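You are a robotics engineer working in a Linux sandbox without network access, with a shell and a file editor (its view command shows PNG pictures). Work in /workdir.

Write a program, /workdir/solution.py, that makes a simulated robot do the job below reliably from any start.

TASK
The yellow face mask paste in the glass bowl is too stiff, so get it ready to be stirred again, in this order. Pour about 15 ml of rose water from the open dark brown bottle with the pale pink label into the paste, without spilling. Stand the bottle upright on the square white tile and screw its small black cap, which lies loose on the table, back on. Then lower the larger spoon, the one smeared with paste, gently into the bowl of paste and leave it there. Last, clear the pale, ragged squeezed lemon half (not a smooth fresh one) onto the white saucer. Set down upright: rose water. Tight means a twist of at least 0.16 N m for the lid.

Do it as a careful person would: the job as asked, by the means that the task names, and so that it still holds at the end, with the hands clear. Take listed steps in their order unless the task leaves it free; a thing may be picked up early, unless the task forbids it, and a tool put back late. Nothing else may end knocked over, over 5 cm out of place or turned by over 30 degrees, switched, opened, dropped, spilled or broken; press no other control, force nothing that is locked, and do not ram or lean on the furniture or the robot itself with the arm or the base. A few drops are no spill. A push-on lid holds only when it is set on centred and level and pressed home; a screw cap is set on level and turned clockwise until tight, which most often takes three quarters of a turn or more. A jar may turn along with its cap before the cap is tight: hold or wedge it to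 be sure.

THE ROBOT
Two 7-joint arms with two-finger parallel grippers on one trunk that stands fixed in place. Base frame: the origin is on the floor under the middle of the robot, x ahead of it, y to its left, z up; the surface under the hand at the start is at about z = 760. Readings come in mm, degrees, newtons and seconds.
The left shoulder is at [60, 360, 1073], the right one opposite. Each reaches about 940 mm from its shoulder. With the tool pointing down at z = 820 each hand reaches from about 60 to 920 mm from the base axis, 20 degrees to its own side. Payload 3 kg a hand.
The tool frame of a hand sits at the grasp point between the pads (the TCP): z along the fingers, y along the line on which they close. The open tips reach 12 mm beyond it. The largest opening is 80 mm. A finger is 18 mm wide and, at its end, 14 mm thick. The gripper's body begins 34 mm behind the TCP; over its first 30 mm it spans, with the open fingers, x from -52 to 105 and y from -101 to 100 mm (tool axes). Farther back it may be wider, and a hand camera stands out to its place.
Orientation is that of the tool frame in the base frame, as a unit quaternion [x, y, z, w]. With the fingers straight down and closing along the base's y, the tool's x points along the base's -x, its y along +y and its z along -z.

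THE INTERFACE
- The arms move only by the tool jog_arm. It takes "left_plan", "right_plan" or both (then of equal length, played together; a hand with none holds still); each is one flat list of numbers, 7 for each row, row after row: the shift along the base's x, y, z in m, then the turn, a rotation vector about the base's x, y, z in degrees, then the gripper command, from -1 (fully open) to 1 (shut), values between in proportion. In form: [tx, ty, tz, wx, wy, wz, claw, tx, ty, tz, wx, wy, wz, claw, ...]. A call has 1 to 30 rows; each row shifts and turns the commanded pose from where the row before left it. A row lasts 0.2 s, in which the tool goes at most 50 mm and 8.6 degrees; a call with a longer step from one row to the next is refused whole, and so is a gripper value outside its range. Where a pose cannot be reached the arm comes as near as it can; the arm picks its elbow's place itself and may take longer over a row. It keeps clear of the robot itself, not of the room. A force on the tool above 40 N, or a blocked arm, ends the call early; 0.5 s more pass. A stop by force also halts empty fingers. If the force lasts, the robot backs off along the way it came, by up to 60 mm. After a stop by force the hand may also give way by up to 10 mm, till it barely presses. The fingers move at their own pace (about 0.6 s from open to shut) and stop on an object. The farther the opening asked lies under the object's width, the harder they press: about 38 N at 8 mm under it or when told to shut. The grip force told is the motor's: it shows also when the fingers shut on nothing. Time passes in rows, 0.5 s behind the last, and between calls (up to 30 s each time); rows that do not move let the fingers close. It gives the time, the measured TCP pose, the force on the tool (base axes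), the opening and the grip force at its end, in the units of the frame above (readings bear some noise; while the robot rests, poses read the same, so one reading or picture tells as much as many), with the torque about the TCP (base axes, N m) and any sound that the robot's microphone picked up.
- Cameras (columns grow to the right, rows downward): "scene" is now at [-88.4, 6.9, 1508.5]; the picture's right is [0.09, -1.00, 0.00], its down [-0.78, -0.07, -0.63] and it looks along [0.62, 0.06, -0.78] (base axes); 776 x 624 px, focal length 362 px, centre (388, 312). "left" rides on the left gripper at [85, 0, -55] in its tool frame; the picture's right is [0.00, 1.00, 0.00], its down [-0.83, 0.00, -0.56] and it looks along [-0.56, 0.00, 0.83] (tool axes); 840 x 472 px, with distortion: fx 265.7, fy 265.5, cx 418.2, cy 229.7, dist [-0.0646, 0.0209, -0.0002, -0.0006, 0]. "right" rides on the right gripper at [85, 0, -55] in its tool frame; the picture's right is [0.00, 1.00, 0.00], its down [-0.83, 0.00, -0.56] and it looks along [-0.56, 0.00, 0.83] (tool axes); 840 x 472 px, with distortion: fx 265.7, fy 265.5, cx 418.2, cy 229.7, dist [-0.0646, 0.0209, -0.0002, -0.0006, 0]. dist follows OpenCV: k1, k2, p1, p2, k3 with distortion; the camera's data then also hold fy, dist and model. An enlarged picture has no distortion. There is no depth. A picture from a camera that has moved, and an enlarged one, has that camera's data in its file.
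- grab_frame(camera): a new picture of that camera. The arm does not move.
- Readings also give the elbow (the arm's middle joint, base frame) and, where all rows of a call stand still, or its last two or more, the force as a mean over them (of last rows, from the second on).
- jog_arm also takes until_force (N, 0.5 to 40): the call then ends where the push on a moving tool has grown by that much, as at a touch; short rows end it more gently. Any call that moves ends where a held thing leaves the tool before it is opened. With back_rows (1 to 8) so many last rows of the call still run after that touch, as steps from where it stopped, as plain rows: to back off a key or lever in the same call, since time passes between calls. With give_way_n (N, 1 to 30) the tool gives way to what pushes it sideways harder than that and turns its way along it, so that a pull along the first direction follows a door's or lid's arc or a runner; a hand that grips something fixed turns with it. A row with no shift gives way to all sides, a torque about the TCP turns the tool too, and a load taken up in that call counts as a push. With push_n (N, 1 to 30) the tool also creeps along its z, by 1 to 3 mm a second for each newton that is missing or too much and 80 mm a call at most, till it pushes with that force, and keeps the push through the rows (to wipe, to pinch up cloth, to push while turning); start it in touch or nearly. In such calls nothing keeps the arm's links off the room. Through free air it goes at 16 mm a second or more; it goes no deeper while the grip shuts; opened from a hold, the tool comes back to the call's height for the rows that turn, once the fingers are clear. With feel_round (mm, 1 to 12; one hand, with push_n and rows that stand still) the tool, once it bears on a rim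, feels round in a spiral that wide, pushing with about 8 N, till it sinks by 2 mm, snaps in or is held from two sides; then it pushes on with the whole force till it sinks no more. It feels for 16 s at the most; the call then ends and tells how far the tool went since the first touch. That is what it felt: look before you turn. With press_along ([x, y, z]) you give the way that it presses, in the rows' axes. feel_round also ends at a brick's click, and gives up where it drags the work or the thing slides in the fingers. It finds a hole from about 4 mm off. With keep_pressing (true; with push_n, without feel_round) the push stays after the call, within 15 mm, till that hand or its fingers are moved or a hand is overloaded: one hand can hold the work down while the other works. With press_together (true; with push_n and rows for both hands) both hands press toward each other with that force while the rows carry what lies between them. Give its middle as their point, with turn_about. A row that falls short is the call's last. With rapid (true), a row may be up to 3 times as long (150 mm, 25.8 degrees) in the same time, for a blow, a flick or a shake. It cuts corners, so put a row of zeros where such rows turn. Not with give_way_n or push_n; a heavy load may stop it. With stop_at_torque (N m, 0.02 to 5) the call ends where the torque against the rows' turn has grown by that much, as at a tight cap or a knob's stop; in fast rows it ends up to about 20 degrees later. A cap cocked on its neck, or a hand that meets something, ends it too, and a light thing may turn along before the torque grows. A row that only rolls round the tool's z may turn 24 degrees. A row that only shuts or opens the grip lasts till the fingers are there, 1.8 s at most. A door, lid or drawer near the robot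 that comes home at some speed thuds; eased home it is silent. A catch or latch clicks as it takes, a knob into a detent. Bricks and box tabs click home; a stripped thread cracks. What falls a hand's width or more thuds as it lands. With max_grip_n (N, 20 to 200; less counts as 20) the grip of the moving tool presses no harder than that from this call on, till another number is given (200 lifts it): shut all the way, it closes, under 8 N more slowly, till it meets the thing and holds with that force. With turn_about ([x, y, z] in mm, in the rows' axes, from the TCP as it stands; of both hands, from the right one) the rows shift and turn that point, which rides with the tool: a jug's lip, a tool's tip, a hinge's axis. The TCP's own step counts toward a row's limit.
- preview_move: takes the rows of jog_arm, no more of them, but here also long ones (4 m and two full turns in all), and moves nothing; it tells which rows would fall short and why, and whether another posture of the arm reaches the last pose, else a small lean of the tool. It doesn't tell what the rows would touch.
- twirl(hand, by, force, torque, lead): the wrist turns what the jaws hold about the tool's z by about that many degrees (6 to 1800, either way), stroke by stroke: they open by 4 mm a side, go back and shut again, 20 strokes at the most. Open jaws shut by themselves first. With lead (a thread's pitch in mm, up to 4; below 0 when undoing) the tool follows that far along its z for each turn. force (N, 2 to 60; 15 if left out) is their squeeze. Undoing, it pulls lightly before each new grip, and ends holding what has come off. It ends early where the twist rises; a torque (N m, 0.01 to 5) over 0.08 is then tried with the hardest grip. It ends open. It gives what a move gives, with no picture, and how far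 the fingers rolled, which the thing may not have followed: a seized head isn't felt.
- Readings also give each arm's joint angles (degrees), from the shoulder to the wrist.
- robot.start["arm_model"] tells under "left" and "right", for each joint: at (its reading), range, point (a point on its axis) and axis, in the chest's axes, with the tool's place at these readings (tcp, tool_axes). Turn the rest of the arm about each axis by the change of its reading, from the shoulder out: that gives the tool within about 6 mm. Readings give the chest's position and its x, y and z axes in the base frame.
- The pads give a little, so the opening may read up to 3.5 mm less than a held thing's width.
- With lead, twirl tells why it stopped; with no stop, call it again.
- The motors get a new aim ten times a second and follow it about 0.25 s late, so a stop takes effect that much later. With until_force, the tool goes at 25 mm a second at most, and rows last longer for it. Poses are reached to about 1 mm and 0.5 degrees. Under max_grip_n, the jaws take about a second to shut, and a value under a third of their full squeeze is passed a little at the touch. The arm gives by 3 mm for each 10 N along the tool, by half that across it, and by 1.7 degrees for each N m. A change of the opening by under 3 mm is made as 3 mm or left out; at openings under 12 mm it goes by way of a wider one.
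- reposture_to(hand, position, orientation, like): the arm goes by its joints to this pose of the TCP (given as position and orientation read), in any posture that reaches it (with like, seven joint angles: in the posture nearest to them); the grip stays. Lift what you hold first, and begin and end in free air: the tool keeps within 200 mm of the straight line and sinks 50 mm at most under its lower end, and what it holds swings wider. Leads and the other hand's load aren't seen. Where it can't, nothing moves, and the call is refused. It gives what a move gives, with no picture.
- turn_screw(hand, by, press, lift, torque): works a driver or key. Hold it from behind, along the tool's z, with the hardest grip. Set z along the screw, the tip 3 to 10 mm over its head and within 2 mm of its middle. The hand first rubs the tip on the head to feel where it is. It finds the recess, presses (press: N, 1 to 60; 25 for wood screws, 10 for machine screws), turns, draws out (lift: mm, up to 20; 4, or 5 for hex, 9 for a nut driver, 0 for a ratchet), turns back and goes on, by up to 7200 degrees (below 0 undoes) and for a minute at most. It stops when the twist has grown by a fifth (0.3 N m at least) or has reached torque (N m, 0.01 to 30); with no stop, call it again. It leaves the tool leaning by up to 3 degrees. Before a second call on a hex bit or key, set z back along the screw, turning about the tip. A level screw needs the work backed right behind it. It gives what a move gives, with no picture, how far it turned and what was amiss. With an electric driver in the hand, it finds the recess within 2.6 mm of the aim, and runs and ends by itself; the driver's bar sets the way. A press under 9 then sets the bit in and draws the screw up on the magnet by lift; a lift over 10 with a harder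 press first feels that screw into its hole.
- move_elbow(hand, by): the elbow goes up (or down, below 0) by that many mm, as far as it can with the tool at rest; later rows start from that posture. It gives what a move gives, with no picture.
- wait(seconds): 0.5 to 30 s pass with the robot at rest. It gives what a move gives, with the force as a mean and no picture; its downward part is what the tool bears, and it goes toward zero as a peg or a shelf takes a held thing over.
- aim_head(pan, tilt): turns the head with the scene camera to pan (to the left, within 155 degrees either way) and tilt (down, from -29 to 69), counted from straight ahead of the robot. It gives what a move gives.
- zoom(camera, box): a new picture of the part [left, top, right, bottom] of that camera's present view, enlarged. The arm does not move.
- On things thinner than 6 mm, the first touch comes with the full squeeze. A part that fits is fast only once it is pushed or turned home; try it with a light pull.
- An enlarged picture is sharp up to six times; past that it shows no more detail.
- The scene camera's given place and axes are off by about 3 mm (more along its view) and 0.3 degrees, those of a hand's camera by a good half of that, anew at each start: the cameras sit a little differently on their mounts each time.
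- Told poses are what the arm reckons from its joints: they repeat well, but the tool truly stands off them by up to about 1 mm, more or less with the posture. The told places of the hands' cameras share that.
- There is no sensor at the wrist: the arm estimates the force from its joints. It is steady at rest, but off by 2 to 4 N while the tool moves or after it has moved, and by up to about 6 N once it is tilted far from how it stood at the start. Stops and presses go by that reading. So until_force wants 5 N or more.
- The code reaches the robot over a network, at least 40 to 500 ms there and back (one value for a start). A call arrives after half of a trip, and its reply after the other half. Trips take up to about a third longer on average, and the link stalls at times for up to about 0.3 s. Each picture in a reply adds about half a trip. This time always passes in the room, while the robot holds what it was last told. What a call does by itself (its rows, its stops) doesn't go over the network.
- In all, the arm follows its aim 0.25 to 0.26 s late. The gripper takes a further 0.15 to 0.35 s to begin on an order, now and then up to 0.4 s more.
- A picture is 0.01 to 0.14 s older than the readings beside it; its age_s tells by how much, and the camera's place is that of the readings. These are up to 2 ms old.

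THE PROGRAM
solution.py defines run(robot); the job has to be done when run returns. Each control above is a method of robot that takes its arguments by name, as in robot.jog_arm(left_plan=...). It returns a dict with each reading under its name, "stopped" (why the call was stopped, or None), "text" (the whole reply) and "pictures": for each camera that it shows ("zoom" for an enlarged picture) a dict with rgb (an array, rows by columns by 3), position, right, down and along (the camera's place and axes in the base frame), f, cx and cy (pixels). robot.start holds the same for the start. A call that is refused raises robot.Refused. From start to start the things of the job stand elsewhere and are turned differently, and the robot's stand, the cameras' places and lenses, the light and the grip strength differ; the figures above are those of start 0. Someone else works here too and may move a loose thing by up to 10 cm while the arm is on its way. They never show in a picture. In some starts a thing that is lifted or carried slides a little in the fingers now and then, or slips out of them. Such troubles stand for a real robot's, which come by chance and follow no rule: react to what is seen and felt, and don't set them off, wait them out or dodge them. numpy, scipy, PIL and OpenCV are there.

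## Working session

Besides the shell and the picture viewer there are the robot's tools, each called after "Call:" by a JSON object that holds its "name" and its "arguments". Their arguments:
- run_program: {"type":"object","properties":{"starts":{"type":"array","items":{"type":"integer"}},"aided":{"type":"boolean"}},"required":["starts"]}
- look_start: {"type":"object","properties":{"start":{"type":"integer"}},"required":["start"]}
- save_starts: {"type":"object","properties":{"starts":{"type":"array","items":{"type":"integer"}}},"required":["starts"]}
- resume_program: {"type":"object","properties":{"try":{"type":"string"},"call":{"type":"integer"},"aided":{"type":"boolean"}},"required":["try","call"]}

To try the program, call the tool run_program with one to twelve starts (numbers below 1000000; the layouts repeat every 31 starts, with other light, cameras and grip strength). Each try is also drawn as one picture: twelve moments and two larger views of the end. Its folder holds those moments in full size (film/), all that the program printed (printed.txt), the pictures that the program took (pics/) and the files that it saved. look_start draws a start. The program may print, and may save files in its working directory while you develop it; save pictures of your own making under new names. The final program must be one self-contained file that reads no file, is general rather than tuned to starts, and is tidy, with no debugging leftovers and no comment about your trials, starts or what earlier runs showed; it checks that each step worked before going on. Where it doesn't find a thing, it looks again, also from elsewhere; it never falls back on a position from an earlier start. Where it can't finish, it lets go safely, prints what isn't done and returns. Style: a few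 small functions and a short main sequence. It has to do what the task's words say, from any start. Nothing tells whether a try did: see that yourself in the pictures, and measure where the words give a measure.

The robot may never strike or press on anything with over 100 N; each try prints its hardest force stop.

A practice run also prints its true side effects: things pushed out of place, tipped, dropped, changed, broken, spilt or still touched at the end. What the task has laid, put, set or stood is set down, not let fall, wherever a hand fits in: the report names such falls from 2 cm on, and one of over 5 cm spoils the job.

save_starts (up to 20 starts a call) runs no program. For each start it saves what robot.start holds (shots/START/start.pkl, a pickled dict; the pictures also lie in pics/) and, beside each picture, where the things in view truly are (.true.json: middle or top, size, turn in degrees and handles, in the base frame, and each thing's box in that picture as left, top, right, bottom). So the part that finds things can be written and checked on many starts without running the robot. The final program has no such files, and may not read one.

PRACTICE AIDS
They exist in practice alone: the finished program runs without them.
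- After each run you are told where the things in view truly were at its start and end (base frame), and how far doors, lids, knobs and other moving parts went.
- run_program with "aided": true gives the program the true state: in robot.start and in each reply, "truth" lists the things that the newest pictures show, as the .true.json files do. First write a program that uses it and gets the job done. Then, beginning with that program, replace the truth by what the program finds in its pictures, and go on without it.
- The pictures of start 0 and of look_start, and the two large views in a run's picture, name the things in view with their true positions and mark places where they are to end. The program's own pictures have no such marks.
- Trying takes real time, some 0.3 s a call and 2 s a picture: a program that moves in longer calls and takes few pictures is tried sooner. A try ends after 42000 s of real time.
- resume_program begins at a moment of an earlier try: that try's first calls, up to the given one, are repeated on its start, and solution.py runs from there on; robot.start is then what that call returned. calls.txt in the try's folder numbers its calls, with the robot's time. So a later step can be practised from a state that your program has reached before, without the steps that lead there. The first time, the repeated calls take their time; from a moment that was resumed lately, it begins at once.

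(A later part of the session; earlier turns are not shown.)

```bash
cd /workdir && cat src/b_vision.py
```

```text
# ---------------------------------------------------------------- seeing

def project(picture, points):
    """Pixel columns and rows of points; far outside the picture for what lies behind the camera."""
    ray = np.asarray(points) - picture['position']
    depth = np.maximum(ray @ picture['along'], 1e-3)
    x, y = np.clip(ray @ picture['right'] / depth, -3, 3), np.clip(ray @ picture['down'] / depth, -3, 3)
    if picture.get('dist') is not None:
        k1, k2, p1, p2, k3 = picture['dist']
        r = x * x + y * y
        gain = 1 + k1 * r + k2 * r ** 2 + k3 * r ** 3
        x, y = x * gain + 2 * p1 * x * y + p2 * (r + 2 * x * x), y * gain + p1 * (r + 2 * y * y) + 2 * p2 * x * y
    return np.stack([picture['cx'] + picture['f'] * x, picture['cy'] + picture.get('fy', picture['f']) * y], -1)


def colours(picture, points, grain):
    """The colours seen at a table of points, smoothed to their spacing; zero outside the picture."""
    pixel = np.linalg.norm(points.mean((0, 1)) - picture['position']) / picture['f']
    image = cv2.GaussianBlur(picture['rgb'].astype(np.float32), (0, 0), max(0.5, 0.4 * grain / pixel))
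    return cv2.remap(image, project(picture, points).astype(np.float32), None, cv2.INTER_LINEAR)


class Map:
    """A picture laid onto level planes round a spot, so that things show in their true shape."""

    def __init__(self, picture, centre, reach, grain):
        steps = np.arange(-int(reach / grain), int(reach / grain) + 1) * grain
        self.picture, self.grain, self.floor = picture, grain, centre[2]
        self.spots = centre[0] + 1j * centre[1] + steps[:, None] + 1j * steps

    def layer(self, height):
        level = np.full(self.spots.shape, self.floor + height)
        return colours(self.picture, np.dstack([self.spots.real, self.spots.imag, level]), self.grain)

    def share(self, mask, outer, inner=0):
        """How much of a disc or ring round each spot the mask covers."""
        steps = np.arange(-int(outer / self.grain), int(outer / self.grain) + 1) * self.grain
        radius = np.hypot(steps[:, None], steps)
        ring = ((radius >= inner) & (radius <= outer)).astype(np.float32)
        return cv2.filter2D(mask.astype(np.float32), -1, ring / ring.sum()).clip(0, 1)

    def edges(self, height):
        """Edge directions as doubled angles, near length 1 where an edge stands out of the grain."""
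        shade = self.layer(height).mean(2)
        inside = ndimage.binary_erosion(shade > 0, iterations=4)
        along_x, along_y = np.gradient(ndimage.gaussian_filter(np.log(shade + 8), 0.8))
        slope = (along_x + 1j * along_y) * inside
        floor = 2 * np.median(np.abs(slope[inside])) + 1e-4 if inside.any() else 1
        return ndimage.gaussian_filter(slope ** 2 / (np.abs(slope) ** 2 + floor ** 2), 0.7)

    def match(self, edges, outline):
        """For each spot, how well closed outlines laid there run along the edges."""
        normals = (np.roll(outline, 1, -1) - np.roll(outline, -1, -1)) * 1j
        cells, half = outline / self.grain, int(np.abs(outline).max() / self.grain) + 1
        kernel = np.zeros((2 * half + 1,) * 2, complex)
        np.add.at(kernel, (np.rint(cells.real).astype(int) + half, np.rint(cells.imag).astype(int) + half), normals ** 2 / np.abs(normals))
        kernel /= np.abs(normals).sum()
        return sum(cv2.filter2D(part(edges).astype(np.float32), -1, part(kernel), borderType=cv2.BORDER_CONSTANT)
                   for part in (np.real, np.imag))


def yellow(rgb, least_blue=0.0):
    red, green, blue = np.moveaxis(rgb, -1, 0)
    return (red > 90) & (green > 0.78 * red) & (green < 1.12 * red) & (blue < np.maximum(0.77 * green, 2 * green - 275)) & (blue > least_blue * red)


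def white(rgb):
    return (rgb.min(-1) > 115) & (rgb.min(-1) > 0.8 * rgb.max(-1))


def stone(rgb):
    """The usual colour of the dark table top."""
    shade = rgb.mean(-1)
    dark = (shade > 0) & (shade < 110)
    return np.median(rgb[dark], 0) + 1 if dark.any() else np.full(3, 50.0)


def darker(rgb, ratio):
    return (rgb.mean(-1) > 0) & (rgb.mean(-1) < ratio * stone(rgb).mean())


def reddish(rgb):
    red, green, _ = np.moveaxis(ndimage.gaussian_filter(rgb, (0.7, 0.7, 0)) / stone(rgb), -1, 0)
    return ramp((red - green) / np.maximum(green, 0.7), 0.03, 0.085)


def ramp(value, low, high):
    return np.clip((value - low) / (high - low), 0, 1)


def bottle_cue(view):
    def glass(z, radius):
        layer = view.layer(z)
        return view.share(np.maximum(reddish(layer) * darker(layer, 1.5), darker(layer, 0.5)), radius)

    body = [view.share(np.maximum(reddish(layer), ~darker(layer, 1.8)), 21) for layer in map(view.layer, (2, 35))]
    return ramp(np.prod(body, 0) * (glass(66, 20) * glass(80, 14) * glass(103, 13)) ** 0.5, 0, 0.4)


def cap_cue(view):
    top = view.layer(20)
    return ramp(view.share(darker(top, 1.15) & ~darker(top, 0.4), 14), 0.6, 0.95)


def bowl_cue(view):
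    return ramp(view.share(yellow(view.layer(15), 0.35), 30), 0.05, 0.25)


def glass_cue(view):
    return (1 - bowl_cue(view)) * (1 - tile_cue(view))


def tile_cue(view):
    return ramp(view.share(white(view.layer(7)), 46), 0.2, 0.6)


def saucer_cue(view):
    return ramp(view.share(white(view.layer(15)), 68), 0.2, 0.6)


def spoon_cue(view):
    paste = yellow(view.layer(7), 0.35)
    return ramp(view.share(paste, 16), 0.1, 0.3) * ramp(view.share(paste, 40, 30), 0.3, 0.1)


def lemon_cue(view):
    layer = view.layer(16)
    peel = yellow(layer, 0.32)
    return ramp(view.share(peel, 20), 0.6, 0.9) * ramp(view.share(yellow(layer), 27), 0, 1) * ramp(view.share(peel, 44, 36), 0.4, 0.1)


def polygon(*corners):
    return np.concatenate([np.linspace(a, b, int(2 * abs(b - a)) + 1, endpoint=False) for a, b in zip(corners, corners[1:] + corners[:1])])


CIRCLE = np.exp(2j * np.pi * np.arange(360) / 360)
SPOON_HEAD = 27 * CIRCLE.real + 17j * CIRCLE.imag * (1 - 0.12 * CIRCLE.real)


class Kind(namedtuple('Kind', 'radius height level outline symmetry cue grain least')):
    """A thing's size; its outline at some level and the turn that repeats it; its colour cue; search grain and least score."""

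    @property
    def extent(self):
        return self.radius + 15 if self.outline is None else max(self.radius, np.abs(self.outline).max())


THINGS = {
    'bottle': Kind(22, 103, 103, 12.5 * CIRCLE, 0, bottle_cue, 1.5, 0.4),
    'cap': Kind(17, 20, 20, 16.2 * CIRCLE, 0, cap_cue, 1.2, 0.42),
    'bowl': Kind(57, 48, 47, 55.5 * CIRCLE, 0, bowl_cue, 2, 0.42),
    'empty bowl': Kind(57, 48, 47, 55.5 * CIRCLE, 0, glass_cue, 2, 0.4),
    'tile': Kind(62, 7, 6, polygon(50 + 50j, -50 + 50j, -50 - 50j, 50 - 50j), 90, tile_cue, 3, 0.6),
    'saucer': Kind(75, 20, 18, 74 * CIRCLE, 0, saucer_cue, 3, 0.6),
    'spoon': Kind(18, 14, 9, polygon(*SPOON_HEAD[190::10], *SPOON_HEAD[:171:10], -60 + 3j, -148 + 6.5j, -148 - 6.5j, -60 - 3j), 360, spoon_cue, 3, 0.55),
    'lemon': Kind(30, 32, 16, None, 0, lemon_cue, 2, 0.6),
}
Sight = namedtuple('Sight', 'place yaw score')


def search(picture, kind, centre, reach, grain, yaws, taken):
    """The best place and turn for a kind of thing within reach of centre, outside the taken posts."""
    view = Map(picture, centre, reach + kind.extent + 25, grain)
    cue = kind.cue(view) * (np.abs(view.spots - complex(*centre[:2])) <= reach)
    for x, y, radius, _ in taken:
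        cue *= np.abs(view.spots - complex(x, y)) > radius
    edges, best = view.edges(kind.level), Sight(centre, 0, -1)
    for yaw in yaws:
        score = cue if kind.outline is None else cue * view.match(edges, kind.outline * np.exp(1j * np.radians(yaw)))
        if score.max() > best.score:
            peak = view.spots.flat[score.argmax()]
            weight = np.maximum(score - 0.85 * score.max() + 1e-9, 0) * (np.abs(view.spots - peak) < 4 * grain)
            spot = (view.spots * weight).sum() / weight.sum()
            best = Sight(np.array([spot.real, spot.imag, centre[2]]), yaw, float(score.max()))
    return best


def detect(picture, name, centre, reach, taken=()):
    """Searches coarsely, then finely round the best find."""
    kind = THINGS[name]
    rough = search(picture, kind, centre, reach, kind.grain, np.arange(0, kind.symmetry + 1, 4), taken)
    yaws = rough.yaw + np.arange(-3, 4) if kind.symmetry else [0]
    return search(picture, kind, rough.place, 4 * kind.grain, kind.grain / 2, yaws, taken)


def fit(picture, centre, outlines, reach, grain, span):
    """The place in space of level outlines near centre, and their score; their apparent size tells their height."""
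    view = Map(picture, centre, reach + span * np.abs(outlines).max() + 10 * grain, grain)
    edges, near, finds = view.edges(0), np.abs(view.spots - complex(*centre[:2])) < reach, []
    for scale in np.geomspace(1 / span, span, 41):
        score = near * view.match(edges, scale * np.array(outlines))
        weight = np.maximum(score - 0.9 * score.max(), 0) + 1e-12
        finds.append((score.max(), scale, (view.spots * weight).sum() / weight.sum()))
    score, scale, spot = np.array(finds).T
    weight = np.maximum(score.real - 0.85 * score.real.max(), 0) + 1e-12
    spot, scale = np.average(spot, weights=weight), np.average(scale.real, weights=weight)
    seen = np.array([spot.real, spot.imag, centre[2]])
    return picture['position'] + (seen - picture['position']) / scale, score.real.max()


def reframed(picture, origin, axes):
    """The picture with its camera's data told in another frame."""
    return dict(picture, position=(picture['position'] - origin) @ axes, **{key: picture[key] @ axes for key in ('right', 'down', 'along')})


def mounting_error(picture):
    """How far a hand's camera sits from its told place, in the tool's frame, as the open fingers in its picture show."""
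    side = polygon(38.6 - 14.8j, 47.6 - 5.8j, 48.3 - 5.8j, 48.3 + 9.4j, 53.2 + 9.4j, 53.2 - 5.8j, 54.8 - 5.8j, 65.5 - 21.5j)
    true = np.array([0, -1.1, 10.9])
    seen, score = fit(reframed(picture, 0, np.eye(3)[:, [1, 2, 0]]), true, [side, -side.conj()], 8, 0.4, 1.1)
    return np.roll(true - seen, 1) * (score > 0.3)


def liquid_depth(picture, mouth):
    """How far under the mouth the grey water meets the dark far wall, or None."""
    depths = np.arange(30, 102, 0.1)
    rays = np.array([heading(bearing(mouth - picture['position']) + a) for a in np.linspace(-20, 20, 21)])
    wall = colours(picture, mouth + 19.25 * rays[:, None] - depths[:, None] * UP, 0.1).mean(2)
    shade = np.median(wall, 0)
    water = np.median(shade[-40:])
    dry = np.flatnonzero(np.abs(shade - water) > 0.25 * water)
    if not len(dry) or water < 30:
        return None
    edge = slice(max(dry[-1] - 12, 0), dry[-1] + 12)
    slope = np.gradient(shade)[edge] ** 4
    return float(np.average(depths[edge], weights=slope))


def obstacles(pictures, known):
    """Posts for the other things on the table: columns that look unlike stone in every picture."""
    views = [Map(picture, MIDDLE, 900, 10) for picture in pictures]
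    spots = views[0].spots
    inner = np.abs(spots - complex(*MIDDLE[:2])) < 250

    def plain(view, z):
        tint = view.layer(z) / stone(view.layer(0)[inner])
        return (tint.min(2) > 0) & (tint.max(2) < 1.5)

    labels, _ = ndimage.label(ndimage.binary_opening(plain(views[0], 0), np.ones((7, 7))))
    top = np.uint8(labels == np.bincount(labels[inner & (labels > 0)], minlength=1).argmax())
    solid = ndimage.binary_erosion(cv2.fillConvexPoly(top, cv2.boxPoints(cv2.minAreaRect(cv2.findNonZero(top))).astype(np.int32), 1), iterations=3)
    for x, y, radius, _ in known:
        solid &= np.abs(spots - complex(x, y)) > radius + 25
    heights = np.zeros(spots.shape)
    for z in range(30, 110, 10):
        solid &= ~ndimage.binary_erosion(np.any([plain(view, z) for view in views], 0))
        heights[solid] = z + 5
    heights = ndimage.maximum_filter(ndimage.grey_opening(heights, 3), 2)[::2, ::2]
    return [(spot.real, spot.imag, 10, TABLE + z) for spot, z in zip(spots[::2, ::2].flat, heights.flat) if z]
```

```bash
cd /workdir && cat src/c_rig.py src/d_steps.py
```

```text
# ---------------------------------------------------------------- robot and table

Option = namedtuple('Option', 'arm route cost', defaults=[0])


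class Rig:
    """The robot with its latest readings, and what it has seen on the table."""

    def __init__(self, robot):
        self.robot, self.state, self.head = robot, dict(robot.start), None
        self.left, self.right = Arm(self, 'left'), Arm(self, 'right')
        self.loose, self.seen, self.fixed = list(THINGS), {}, []
        self.floors, self.goal_depth = dict.fromkeys(THINGS, TABLE), None

    def call(self, control, **arguments):
        reply = getattr(self.robot, control)(**arguments)
        self.state.update(reply)
        return reply

    def photo(self, camera, box=None):
        """A new picture, or the enlarged part of one, with a hand camera's place put right."""
        reply = self.call('zoom', camera=camera, box=box) if box else self.call('grab_frame', camera=camera)
        picture = reply['pictures']['zoom' if box else camera]
        if camera == 'scene':
            return picture
        arm = getattr(self, camera)
        return dict(picture, position=picture['position'] + arm.pose[1] @ arm.camera_error)

    def zoom(self, camera, centre, radius, height=0):
        """An enlarged picture of an upright cylinder, as far as the camera sees it."""
        lens = self.head if camera == 'scene' else getattr(self, camera).lens
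        ring = centre + radius * np.array([heading(yaw) for yaw in range(0, 360, 15)])
        pixels = project(lens, np.vstack([ring, ring + height * UP])).clip(0, lens['rgb'].shape[1::-1])
        box = [int(v) for v in (*pixels.min(0), *pixels.max(0))]
        return self.photo(camera, box if np.ptp(pixels, axis=0).min() > 12 else None)

    def inspect(self, name, camera, place):
        """A close look for a thing at a place: its sight, or None."""
        kind, place = THINGS[name], at(place, self.floors[name])
        sight = detect(self.zoom(camera, place, kind.extent + 30, kind.height), name, place, 25)
        return sight if sight.score > kind.least else None

    def scan(self, name, camera, centre, reach, picture=None):
        """Looks over an area, then closely at its likeliest spots: the thing's sight, or None."""
        picture = picture or self.zoom(camera, centre, reach + THINGS[name].extent, THINGS[name].height)
        taken = self.posts_of('bowl') if name in ('lemon', 'spoon', 'empty bowl') else []
        for _ in range(3):
            guess = detect(picture, name, at(centre, self.floors[name]), reach, taken)
            sight = guess.score > 0.1 and self.inspect(name, camera, guess.place)
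            if sight:
                return sight
            taken.append((*guess.place[:2], 30, 0))
        return None

    def locate(self, name, camera):
        """Sees a thing again, where it was or as far off as someone may have put it."""
        place = self.seen.pop(name).place
        sight = self.inspect(name, camera, place) or self.scan(name, camera, place, 130)
        if not sight:
            raise Trouble(f'the {name} is no longer to be seen where it was')
        self.seen[name] = sight
        return sight

    def posts_of(self, name):
        if name not in self.seen:
            return []
        (place, yaw, _), kind = self.seen[name], THINGS[name]
        stations = np.arange(0, 150, 20) if name == 'spoon' else [0]
        return [(*(place - back * heading(yaw))[:2], kind.radius, place[2] + kind.height) for back in stations]

    def posts(self, *but):
        return self.fixed + [post for name in self.seen if name not in but for post in self.posts_of(name)]

    def settle(self, *names):
        """From now on these things are only obstacles."""
        for name in names:
            self.fixed += self.posts_of(name)
            self.seen.pop(name, None)
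            self.loose.remove(name)

    def choose(self, options, posts, opening):
        """The option with the most room, less its cost, that the robot's own preview confirms."""
        rated = []
        for arm in {option.arm for option in options}:
            own = [option for option in options if option.arm is arm]
            rated += zip(arm.foresee([option.route for option in own], posts, opening), own)
        rated.sort(key=lambda pair: pair[1].cost - pair[0] if pair[0] > 0.2 else 2 - pair[0])
        for rating, option in rated[:15]:
            if rating > -0.3 and option.arm.reaches(option.route):
                return option
        raise Trouble('there is no free way for the hand')


def watch(rig, arm, place):
    """Brings an empty hand to where its camera looks down on a place from its own side."""
    yaws = bearing(arm.home[0] - place) + np.arange(-45, 46, 15)
    options = [Option(arm, [(at(place + 200 * heading(yaw), TABLE + 300), aim(yaw, 90))], abs(yaw - 90 * arm.sign) / 200) for yaw in yaws]
    arm.go(rig.choose(options, rig.posts(), OPEN).route[0], speed=45, swing=8)


def survey(rig, *needed):
    """Finds the loose things from the head; the hands' cameras then search the table for needed ones that it misses."""
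    for arm in (rig.left, rig.right):
        arm.go_home()
    if rig.head is None:
        rig.call('aim_head', pan=0, tilt=48)
        rig.head = rig.photo('scene')
    picture = rig.zoom('scene', MIDDLE, 480)
    for name in rig.loose:
        sight = rig.scan(name, 'scene', MIDDLE, 560, picture)
        if sight:
            rig.seen[name] = sight
    if not rig.fixed:
        rig.fixed = obstacles([rig.head, rig.photo('left'), rig.photo('right')], rig.posts())
    for name in needed:
        if name not in rig.seen:
            rig.seen[name] = hunt(rig, name)


def hunt(rig, name):
    for x, y in ((-180, -100), (-180, 100), (120, -100), (120, 100), (0, -300), (0, 300)):
        arm, place = rig.left if y > 0 else rig.right, MIDDLE + (x, y, 0)
        watch(rig, arm, place)
        sight = rig.scan(name, arm.side, place, 220)
        arm.go_home()
        if sight:
            return sight
    raise Trouble(f'the {name} is nowhere to be seen')


def approach(rig, name, plan, looks, watcher=None):
    """Follows a plan's route for its first poses, looking at the thing from each and planning anew if it has been moved.

    Tells the arm and the rest of the route, fitted to the last look.
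    """
    for _ in range(4):
        if watcher:
            watch(rig, watcher, rig.seen[name].place)
            rig.locate(name, watcher.side)
        arm, route, _ = plan(rig.seen[name])
        for i in range(looks):
            arm.move(route[i], speed=20) if i else arm.go(route[0])
            before, now = rig.seen[name], rig.locate(name, (watcher or arm).side)
            turn = (now.yaw - before.yaw + 180) % 360 - 180 if name == 'spoon' else 0
            if apart(before.place, now.place) > (15 if i else 30) or abs(turn) > 12:
                arm.move(*route[:i][::-1], raised(route[0]), speed=20)
                break
            route = [turned(shifted(pose, now.place - before.place), spin(UP, turn), now.place) for pose in route]
        else:
            return arm, route[looks:]
    raise Trouble(f'the {name} does not stay put')


def lift(rig, arm, name):
    """Raises a thing that has just been gripped, and remembers where it can be put back."""
    arm.taken_at = arm.pose
    del rig.seen[name]
    arm.move(shifted(arm.pose, 60 * UP), speed=15)


def release(arm, gap):
    """Opens the jaws by gap and backs out along the fingers."""
    arm.taken_at = None
    arm.open(arm.width + gap)
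    arm.move(backed(arm.pose, 75), speed=15)


def let_go(arm):
    """Puts back what the hand still carries, and draws the hand clear."""
    if arm.taken_at is not None and arm.width > 3:
        arm.go(shifted(arm.taken_at, 40 * UP))
        arm.touch_down(arm.taken_at, 25)
    if arm.pose[0][2] < SAFE - 30:
        release(arm, 24 if arm.opening == 0 else 0)
    arm.taken_at = None


# ---------------------------------------------------------------- rose water

YAWS = np.arange(-50, 181, 10)
DOSE = 15000 / (np.pi * 19.25 ** 2)
POUR_DEPTHS, POUR_ANGLES = (30, 46.5, 58.8, 80), (62, 73.5, 82, 96)
TILTS = (0, 30, 60, 70, 80, 90)


def find_ring(rig, guess, radii):
    """Where a level ring just under the right hand's camera is."""
    centre, score = fit(rig.zoom('right', guess, radii[-1] + 14), guess, np.outer(radii, CIRCLE), 10, 0.15, 1.25)
    if score < 0.35:
        raise Trouble('the top of the bottle is not where it should be')
    return centre


def find_mouth(rig):
    return find_ring(rig, rig.right.pose[0] + 53 * UP, (11.5, 13.55))


def grip_bottle(rig, costs):
    """Grips the bottle from the side with the right hand, from one of the yaws that have a cost."""
    def plan(sight):
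        holds = {yaw: (at(sight.place, rig.floors['bottle'] + 50), aim(yaw, 22)) for yaw in costs}
        return rig.choose([Option(rig.right, [shifted(backed(hold, 80), 110 * UP), backed(hold, 80), hold], costs[yaw])
                           for yaw, hold in holds.items()], rig.posts('bottle'), OPEN)

    rig.right.opening = OPEN
    arm, (hold,) = approach(rig, 'bottle', plan, 2)
    arm.move(hold, speed=12)
    arm.move((at(find_mouth(rig), hold[0][2]), hold[1]), speed=4)
    arm.shut(35, 38, 47)


def take_bottle(rig):
    if rig.right.taken_at is None:
        survey(rig, 'bottle', 'bowl', 'tile')
        grip_bottle(rig, {yaw: abs(yaw - 70) / 600 for yaw in YAWS})
        lift(rig, rig.right, 'bottle')


def measure_bottle(rig):
    """Of the bottle held upright: its mouth in the tool's frame, and how deep the water stands under the mouth."""
    rig.call('wait', seconds=1)
    mouth, (position, rotation) = find_mouth(rig), rig.right.pose
    depth = liquid_depth(rig.zoom('right', mouth, 14), mouth)
    if depth is None:
        raise Trouble('the level of the rose water is not to be seen')
    return (mouth - position) @ rotation, depth


def pouring(bowl, yaw, roll, mouth, angle):
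    """The hand's pose with the bottle tilted by angle, its lip over the paste and its side clear of the rim."""
    cos, sin = heading(max(angle, 1))[:2]
    lip = bowl - 18 * heading(yaw) + (60 + min(103 * cos + 5, (39 * cos + 8) / sin)) * UP
    rotation = tip(yaw, angle) @ aim(yaw + roll, 22)
    return lip - tip(yaw, angle) @ heading(yaw) * 11.5 - rotation @ mouth, rotation


def tilt_bottle(rig, mouth, angle):
    """Tilts the bottle over the bowl until the flow has ended, and brings it upright again."""
    def plan(sight):
        now = bearing(rig.right.pose[1][:, 2])
        return rig.choose([Option(rig.right, [pouring(sight.place, yaw, roll, mouth, a) for a in (0, 30, 60, angle - 8, angle, 60, 30, 0)],
                                  abs(roll) / 50 + abs(yaw + roll - now) / 600) for yaw in YAWS for roll in (-20, 0, 20)], rig.posts(), 42)

    arm, (brim, tilted, *back) = approach(rig, 'bowl', plan, 3, watcher=rig.left)
    arm.move(brim, swing=3)
    arm.move(tilted, swing=0.8)
    rig.call('wait', seconds=4)
    arm.move(*back, swing=4)


def pour(rig):
    take_bottle(rig)
    mouth, depth = measure_bottle(rig)
    rig.goal_depth, bias = rig.goal_depth or depth + DOSE, 0
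    for _ in range(6):
        lacking = rig.goal_depth - depth
        if lacking < 1.2:
            return
        angle = np.interp(depth + 0.75 * lacking if lacking > 7 else rig.goal_depth, POUR_DEPTHS, POUR_ANGLES) + bias
        tilt_bottle(rig, mouth, angle)
        mouth, depth = measure_bottle(rig)
        bias = angle - np.interp(depth, POUR_DEPTHS, POUR_ANGLES)
    raise Trouble('too little rose water has run out')


def stand_bottle(rig):
    take_bottle(rig)
    mouth = (find_mouth(rig) - rig.right.pose[0]) @ rig.right.pose[1]

    def plan(sight):
        poses = [(sight.place + 110 * UP - aim(yaw, 22) @ mouth, aim(yaw, 22)) for yaw in YAWS]
        return rig.choose([Option(rig.right, [shifted(pose, 80 * UP), pose, backed(pose, 75)], abs(yaw - 70) / 600)
                           for yaw, pose in zip(YAWS, poses)], rig.posts('tile'), OPEN)

    arm, (standing, _) = approach(rig, 'tile', plan, 1, watcher=rig.left)
    arm.touch_down(standing, 15)
    arm.taken_at = None
    arm.open(OPEN)
    rig.seen['bottle'] = Sight(at(find_mouth(rig), TABLE), 0, 1)
    release(arm, 0)
    if apart(rig.locate('tile', 'left').place, rig.seen['bottle'].place) > 22:
        raise Trouble('the bottle does not stand on the middle of the tile')
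    rig.floors['bottle'] = TABLE + 7
    rig.settle('tile')


# ---------------------------------------------------------------- cap

def take_cap(rig):
    def plan(sight):
        holds = {yaw: (sight.place + 17 * UP, aim(yaw, 40)) for yaw in range(-200, 60, 10)}
        return rig.choose([Option(rig.left, [shifted(backed(hold, 110), 70 * UP), backed(hold, 60), hold, raised(hold)], abs(yaw + 70) / 600)
                           for yaw, hold in holds.items()], rig.posts('cap'), 60)

    rig.left.opening = 60
    arm, (hold, _) = approach(rig, 'cap', plan, 2)
    arm.move(hold, speed=10)
    arm.shut(25, 28, 36)
    lift(rig, arm, 'cap')
    arm.go_home()


def capping(mouth, yaw):
    """The left hand's poses: beside the mouth, over it, at both ends of a stroke, and away."""
    over, end = (mouth + 24 * UP, aim(yaw, 40)), (mouth, aim(yaw - 22, 27))
    return [shifted(over, -80 * heading(yaw)), over, shifted(over, -21 * UP), (mouth, aim(yaw + 22, 27)), end, backed(end, 75)]


def hold_bottle(rig):
    """Grips the standing bottle from a side that leaves the left hand a way to the cap from the other."""
    mouth = at(rig.seen['bottle'].place, rig.floors['bottle'] + 103)
    ratings = rig.left.foresee([capping(mouth, yaw + 180) for yaw in YAWS], rig.posts('bottle'), 44, alone=True)
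    ratings = ndimage.grey_dilation(ratings, structure=[-0.25, -0.1, 0, -0.1, -0.25], mode='nearest')
    grip_bottle(rig, {yaw: 1 - rating for yaw, rating in zip(YAWS, ratings) if rating > min(0.3, ratings.max() - 0.1)})


def set_cap_on(rig, mouth, over):
    """Centres the cap over the neck as the holding hand's camera shows it, and feels it home."""
    arm = rig.left
    for _ in range(3):
        arm.move(over, speed=8)
        top = find_ring(rig, over[0] + 3 * UP, (16.2,))
        arm.move(shifted(arm.pose, mouth + 22 * UP - top), speed=3)
        arm.rest(3, push_n=8, feel_round=4, press_along=[0, 0, -1])
        arm.rest(3, push_n=1, press_along=[0, 0, -1])
        top = find_ring(rig, mouth + 9 * UP, (16.2,))
        if top[2] - mouth[2] < 10:
            return
        arm.move(shifted(arm.pose, (over[0][2] - arm.pose[0][2]) * UP), speed=5)
    raise Trouble('the cap does not go onto the neck')


def stroke(rig, start, angle):
    """Grips the cap, turns it clockwise and lets go; tells the twist that both hands bore at the end."""
    def twist():
        return (rig.left.read('torque')[2] - rig.right.read('torque')[2]) / 2

    arm = rig.left
    arm.move(start)
    arm.shut(25, 28, 36)
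    arm.play(arm.rows([turned(shifted(start, -angle / 90 * UP), spin(UP, -angle), start[0])], 5, 4.5))
    loaded = twist()
    arm.open(44)
    return loaded - twist()


def cap_bottle(rig):
    survey(rig, 'bottle', 'cap')
    take_cap(rig)
    hold_bottle(rig)
    arm, mouth, facing = rig.left, find_mouth(rig), bearing(-rig.right.pose[1][:, 2])
    options = [Option(arm, capping(mouth, facing + skew), abs(skew) / 100) for skew in (-20, -10, 0, 10, 20)]
    beside, over, _, start, *_ = rig.choose(options, rig.posts('bottle'), 44).route
    arm.go(beside)
    set_cap_on(rig, mouth, over)
    arm.taken_at = None
    arm.open(44)
    axis, firm = arm.pose[0], 0
    for count in range(16):
        firm = firm + 1 if stroke(rig, (at(axis, mouth[2] + 1 - 0.5 * min(count, 6)), start[1]), 15 if firm else 44) > 0.25 else 0
        if firm == 2:
            break
    release(arm, 10)
    top = find_ring(rig, mouth + 4 * UP, (16.2,))
    release(rig.right, 40)
    if firm < 2 or top[2] - mouth[2] > 5.5:
        raise Trouble('the cap has not come tight')
    rig.settle('bottle', 'cap')


# ---------------------------------------------------------------- spoon and lemon

def spoon_in_bowl(bowl, yaw, spoon, hold):
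    """The hand's pose when the held spoon rests in the bowl, its head toward yaw and its handle on the rim."""
    middle = spoon.place - 61 * heading(spoon.yaw) + 7 * UP
    pose = turned(hold, tip(yaw, 26) @ spin(UP, yaw - spoon.yaw), middle)
    return shifted(pose, bowl + 47 * UP - 49 * heading(yaw) - middle)


def lay_spoon(rig):
    def lowering(bowl, yaw, spoon, hold):
        pose = spoon_in_bowl(bowl, yaw, spoon, hold)
        return [backed((bowl + 50 * UP, pose[1]), 120), shifted(pose, 50 * UP), pose, backed(pose, 75)]

    def plan_taking(sight):
        options = []
        for arm, lean, flip in product((rig.left, rig.right), (10, 30), (0, 180)):
            hold = sight.place - 96 * heading(sight.yaw) + 15 * UP, aim(sight.yaw, 90 - lean) @ spin(UP, flip)
            taking = [backed(shifted(hold, 35 * heading(sight.yaw)), 135), shifted(hold, 40 * UP), hold]
            for yaw in range(-180, 180, 30):
                over, *rest = lowering(rig.seen['bowl'].place, yaw, sight, hold)
                options.append(Option(arm, taking + arm.way(over, hold) + rest, (arm is rig.right) / 10))
        option = rig.choose(options, rig.posts('spoon'), 36)
        option.arm.opening = 44
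        return option

    survey(rig, 'spoon', 'bowl')
    arm, (above, hold, *_) = approach(rig, 'spoon', plan_taking, 1)
    arm.move(above, speed=25)
    arm.move(hold, speed=8)
    arm.shut(25, 5, 14)
    spoon = rig.seen['spoon']
    lift(rig, arm, 'spoon')

    def plan_laying(sight):
        return rig.choose([Option(arm, lowering(sight.place, yaw, spoon, hold)) for yaw in range(-180, 180, 15)], rig.posts(), 26)

    _, (above, resting, _) = approach(rig, 'bowl', plan_laying, 1)
    arm.move(above, speed=20)
    arm.move(resting, speed=5)
    release(arm, 17)
    rig.fixed.append((*resting[0][:2], 55, TABLE + 85))
    rig.settle('spoon', 'bowl')


def clear_lemon(rig):
    def lowering(saucer, rotation):
        pose = saucer + 22 * UP, rotation
        return [backed(pose, 110), shifted(pose, 40 * UP), pose, backed(pose, 75)]

    def plan_taking(sight):
        options = []
        for arm, yaw, pitch in product((rig.left, rig.right), range(-180, 180, 30), (60, 90, 120)):
            hold = sight.place + 17 * UP, aim(yaw, pitch)
            for turn in (-45, 0, 45):
                over, *rest = lowering(rig.seen['saucer'].place, aim(yaw + turn, pitch))
                options.append(Option(arm, [backed(hold, 140), backed(hold, 60), hold] + arm.way(over, hold) + rest,
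                                      (arm is rig.right) / 10 + abs(pitch - 90) / 200 + abs(turn) / 900))
        option = rig.choose(options, rig.posts('lemon', 'saucer'), OPEN)
        option.arm.opening = OPEN
        return option

    survey(rig, 'lemon', 'saucer')
    arm, (hold, *_) = approach(rig, 'lemon', plan_taking, 2)
    arm.move(hold, speed=10)
    arm.shut(20, 25, 66)
    lift(rig, arm, 'lemon')

    def plan_laying(sight):
        return rig.choose([Option(arm, lowering(sight.place, spin(UP, turn) @ hold[1]), abs(turn) / 900)
                           for turn in range(-180, 180, 15)], rig.posts('saucer'), 60)

    _, (_, resting, _) = approach(rig, 'saucer', plan_laying, 1)
    arm.touch_down(resting, 22)
    release(arm, 16)
    lemon = rig.inspect('lemon', arm.side, resting[0])
    if not lemon or apart(lemon.place, rig.locate('saucer', arm.side).place) > 40:
        raise Trouble('the lemon does not lie on the saucer')


# ---------------------------------------------------------------- the job

STEPS = {
    'pour the rose water': pour,
    'stand the bottle on the tile': stand_bottle,
    'screw the cap on': cap_bottle,
    'lay the spoon in the bowl': lay_spoon,
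    'clear the lemon onto the saucer': clear_lemon,
}


def clear_hands(rig):
    for action, arm in product((let_go, Arm.go_home), (rig.left, rig.right)):
        try:
            action(arm)
        except (Trouble, rig.robot.Refused) as trouble:
            print(f'While clearing the hands: {trouble}')


def attempt(rig, name):
    """Tries a step up to four times, with the hands cleared after each failure."""
    for _ in range(4):
        try:
            STEPS[name](rig)
            return True
        except (Trouble, rig.robot.Refused) as trouble:
            print(f'Trying to {name}: {trouble}')
            clear_hands(rig)
    return False


def run(robot):
    rig, remaining = Rig(robot), list(STEPS)
    while remaining and attempt(rig, remaining[0]):
        del remaining[0]
    clear_hands(rig)
    print('Not done: ' + '; '.join(remaining) if remaining else 'Done.')
```

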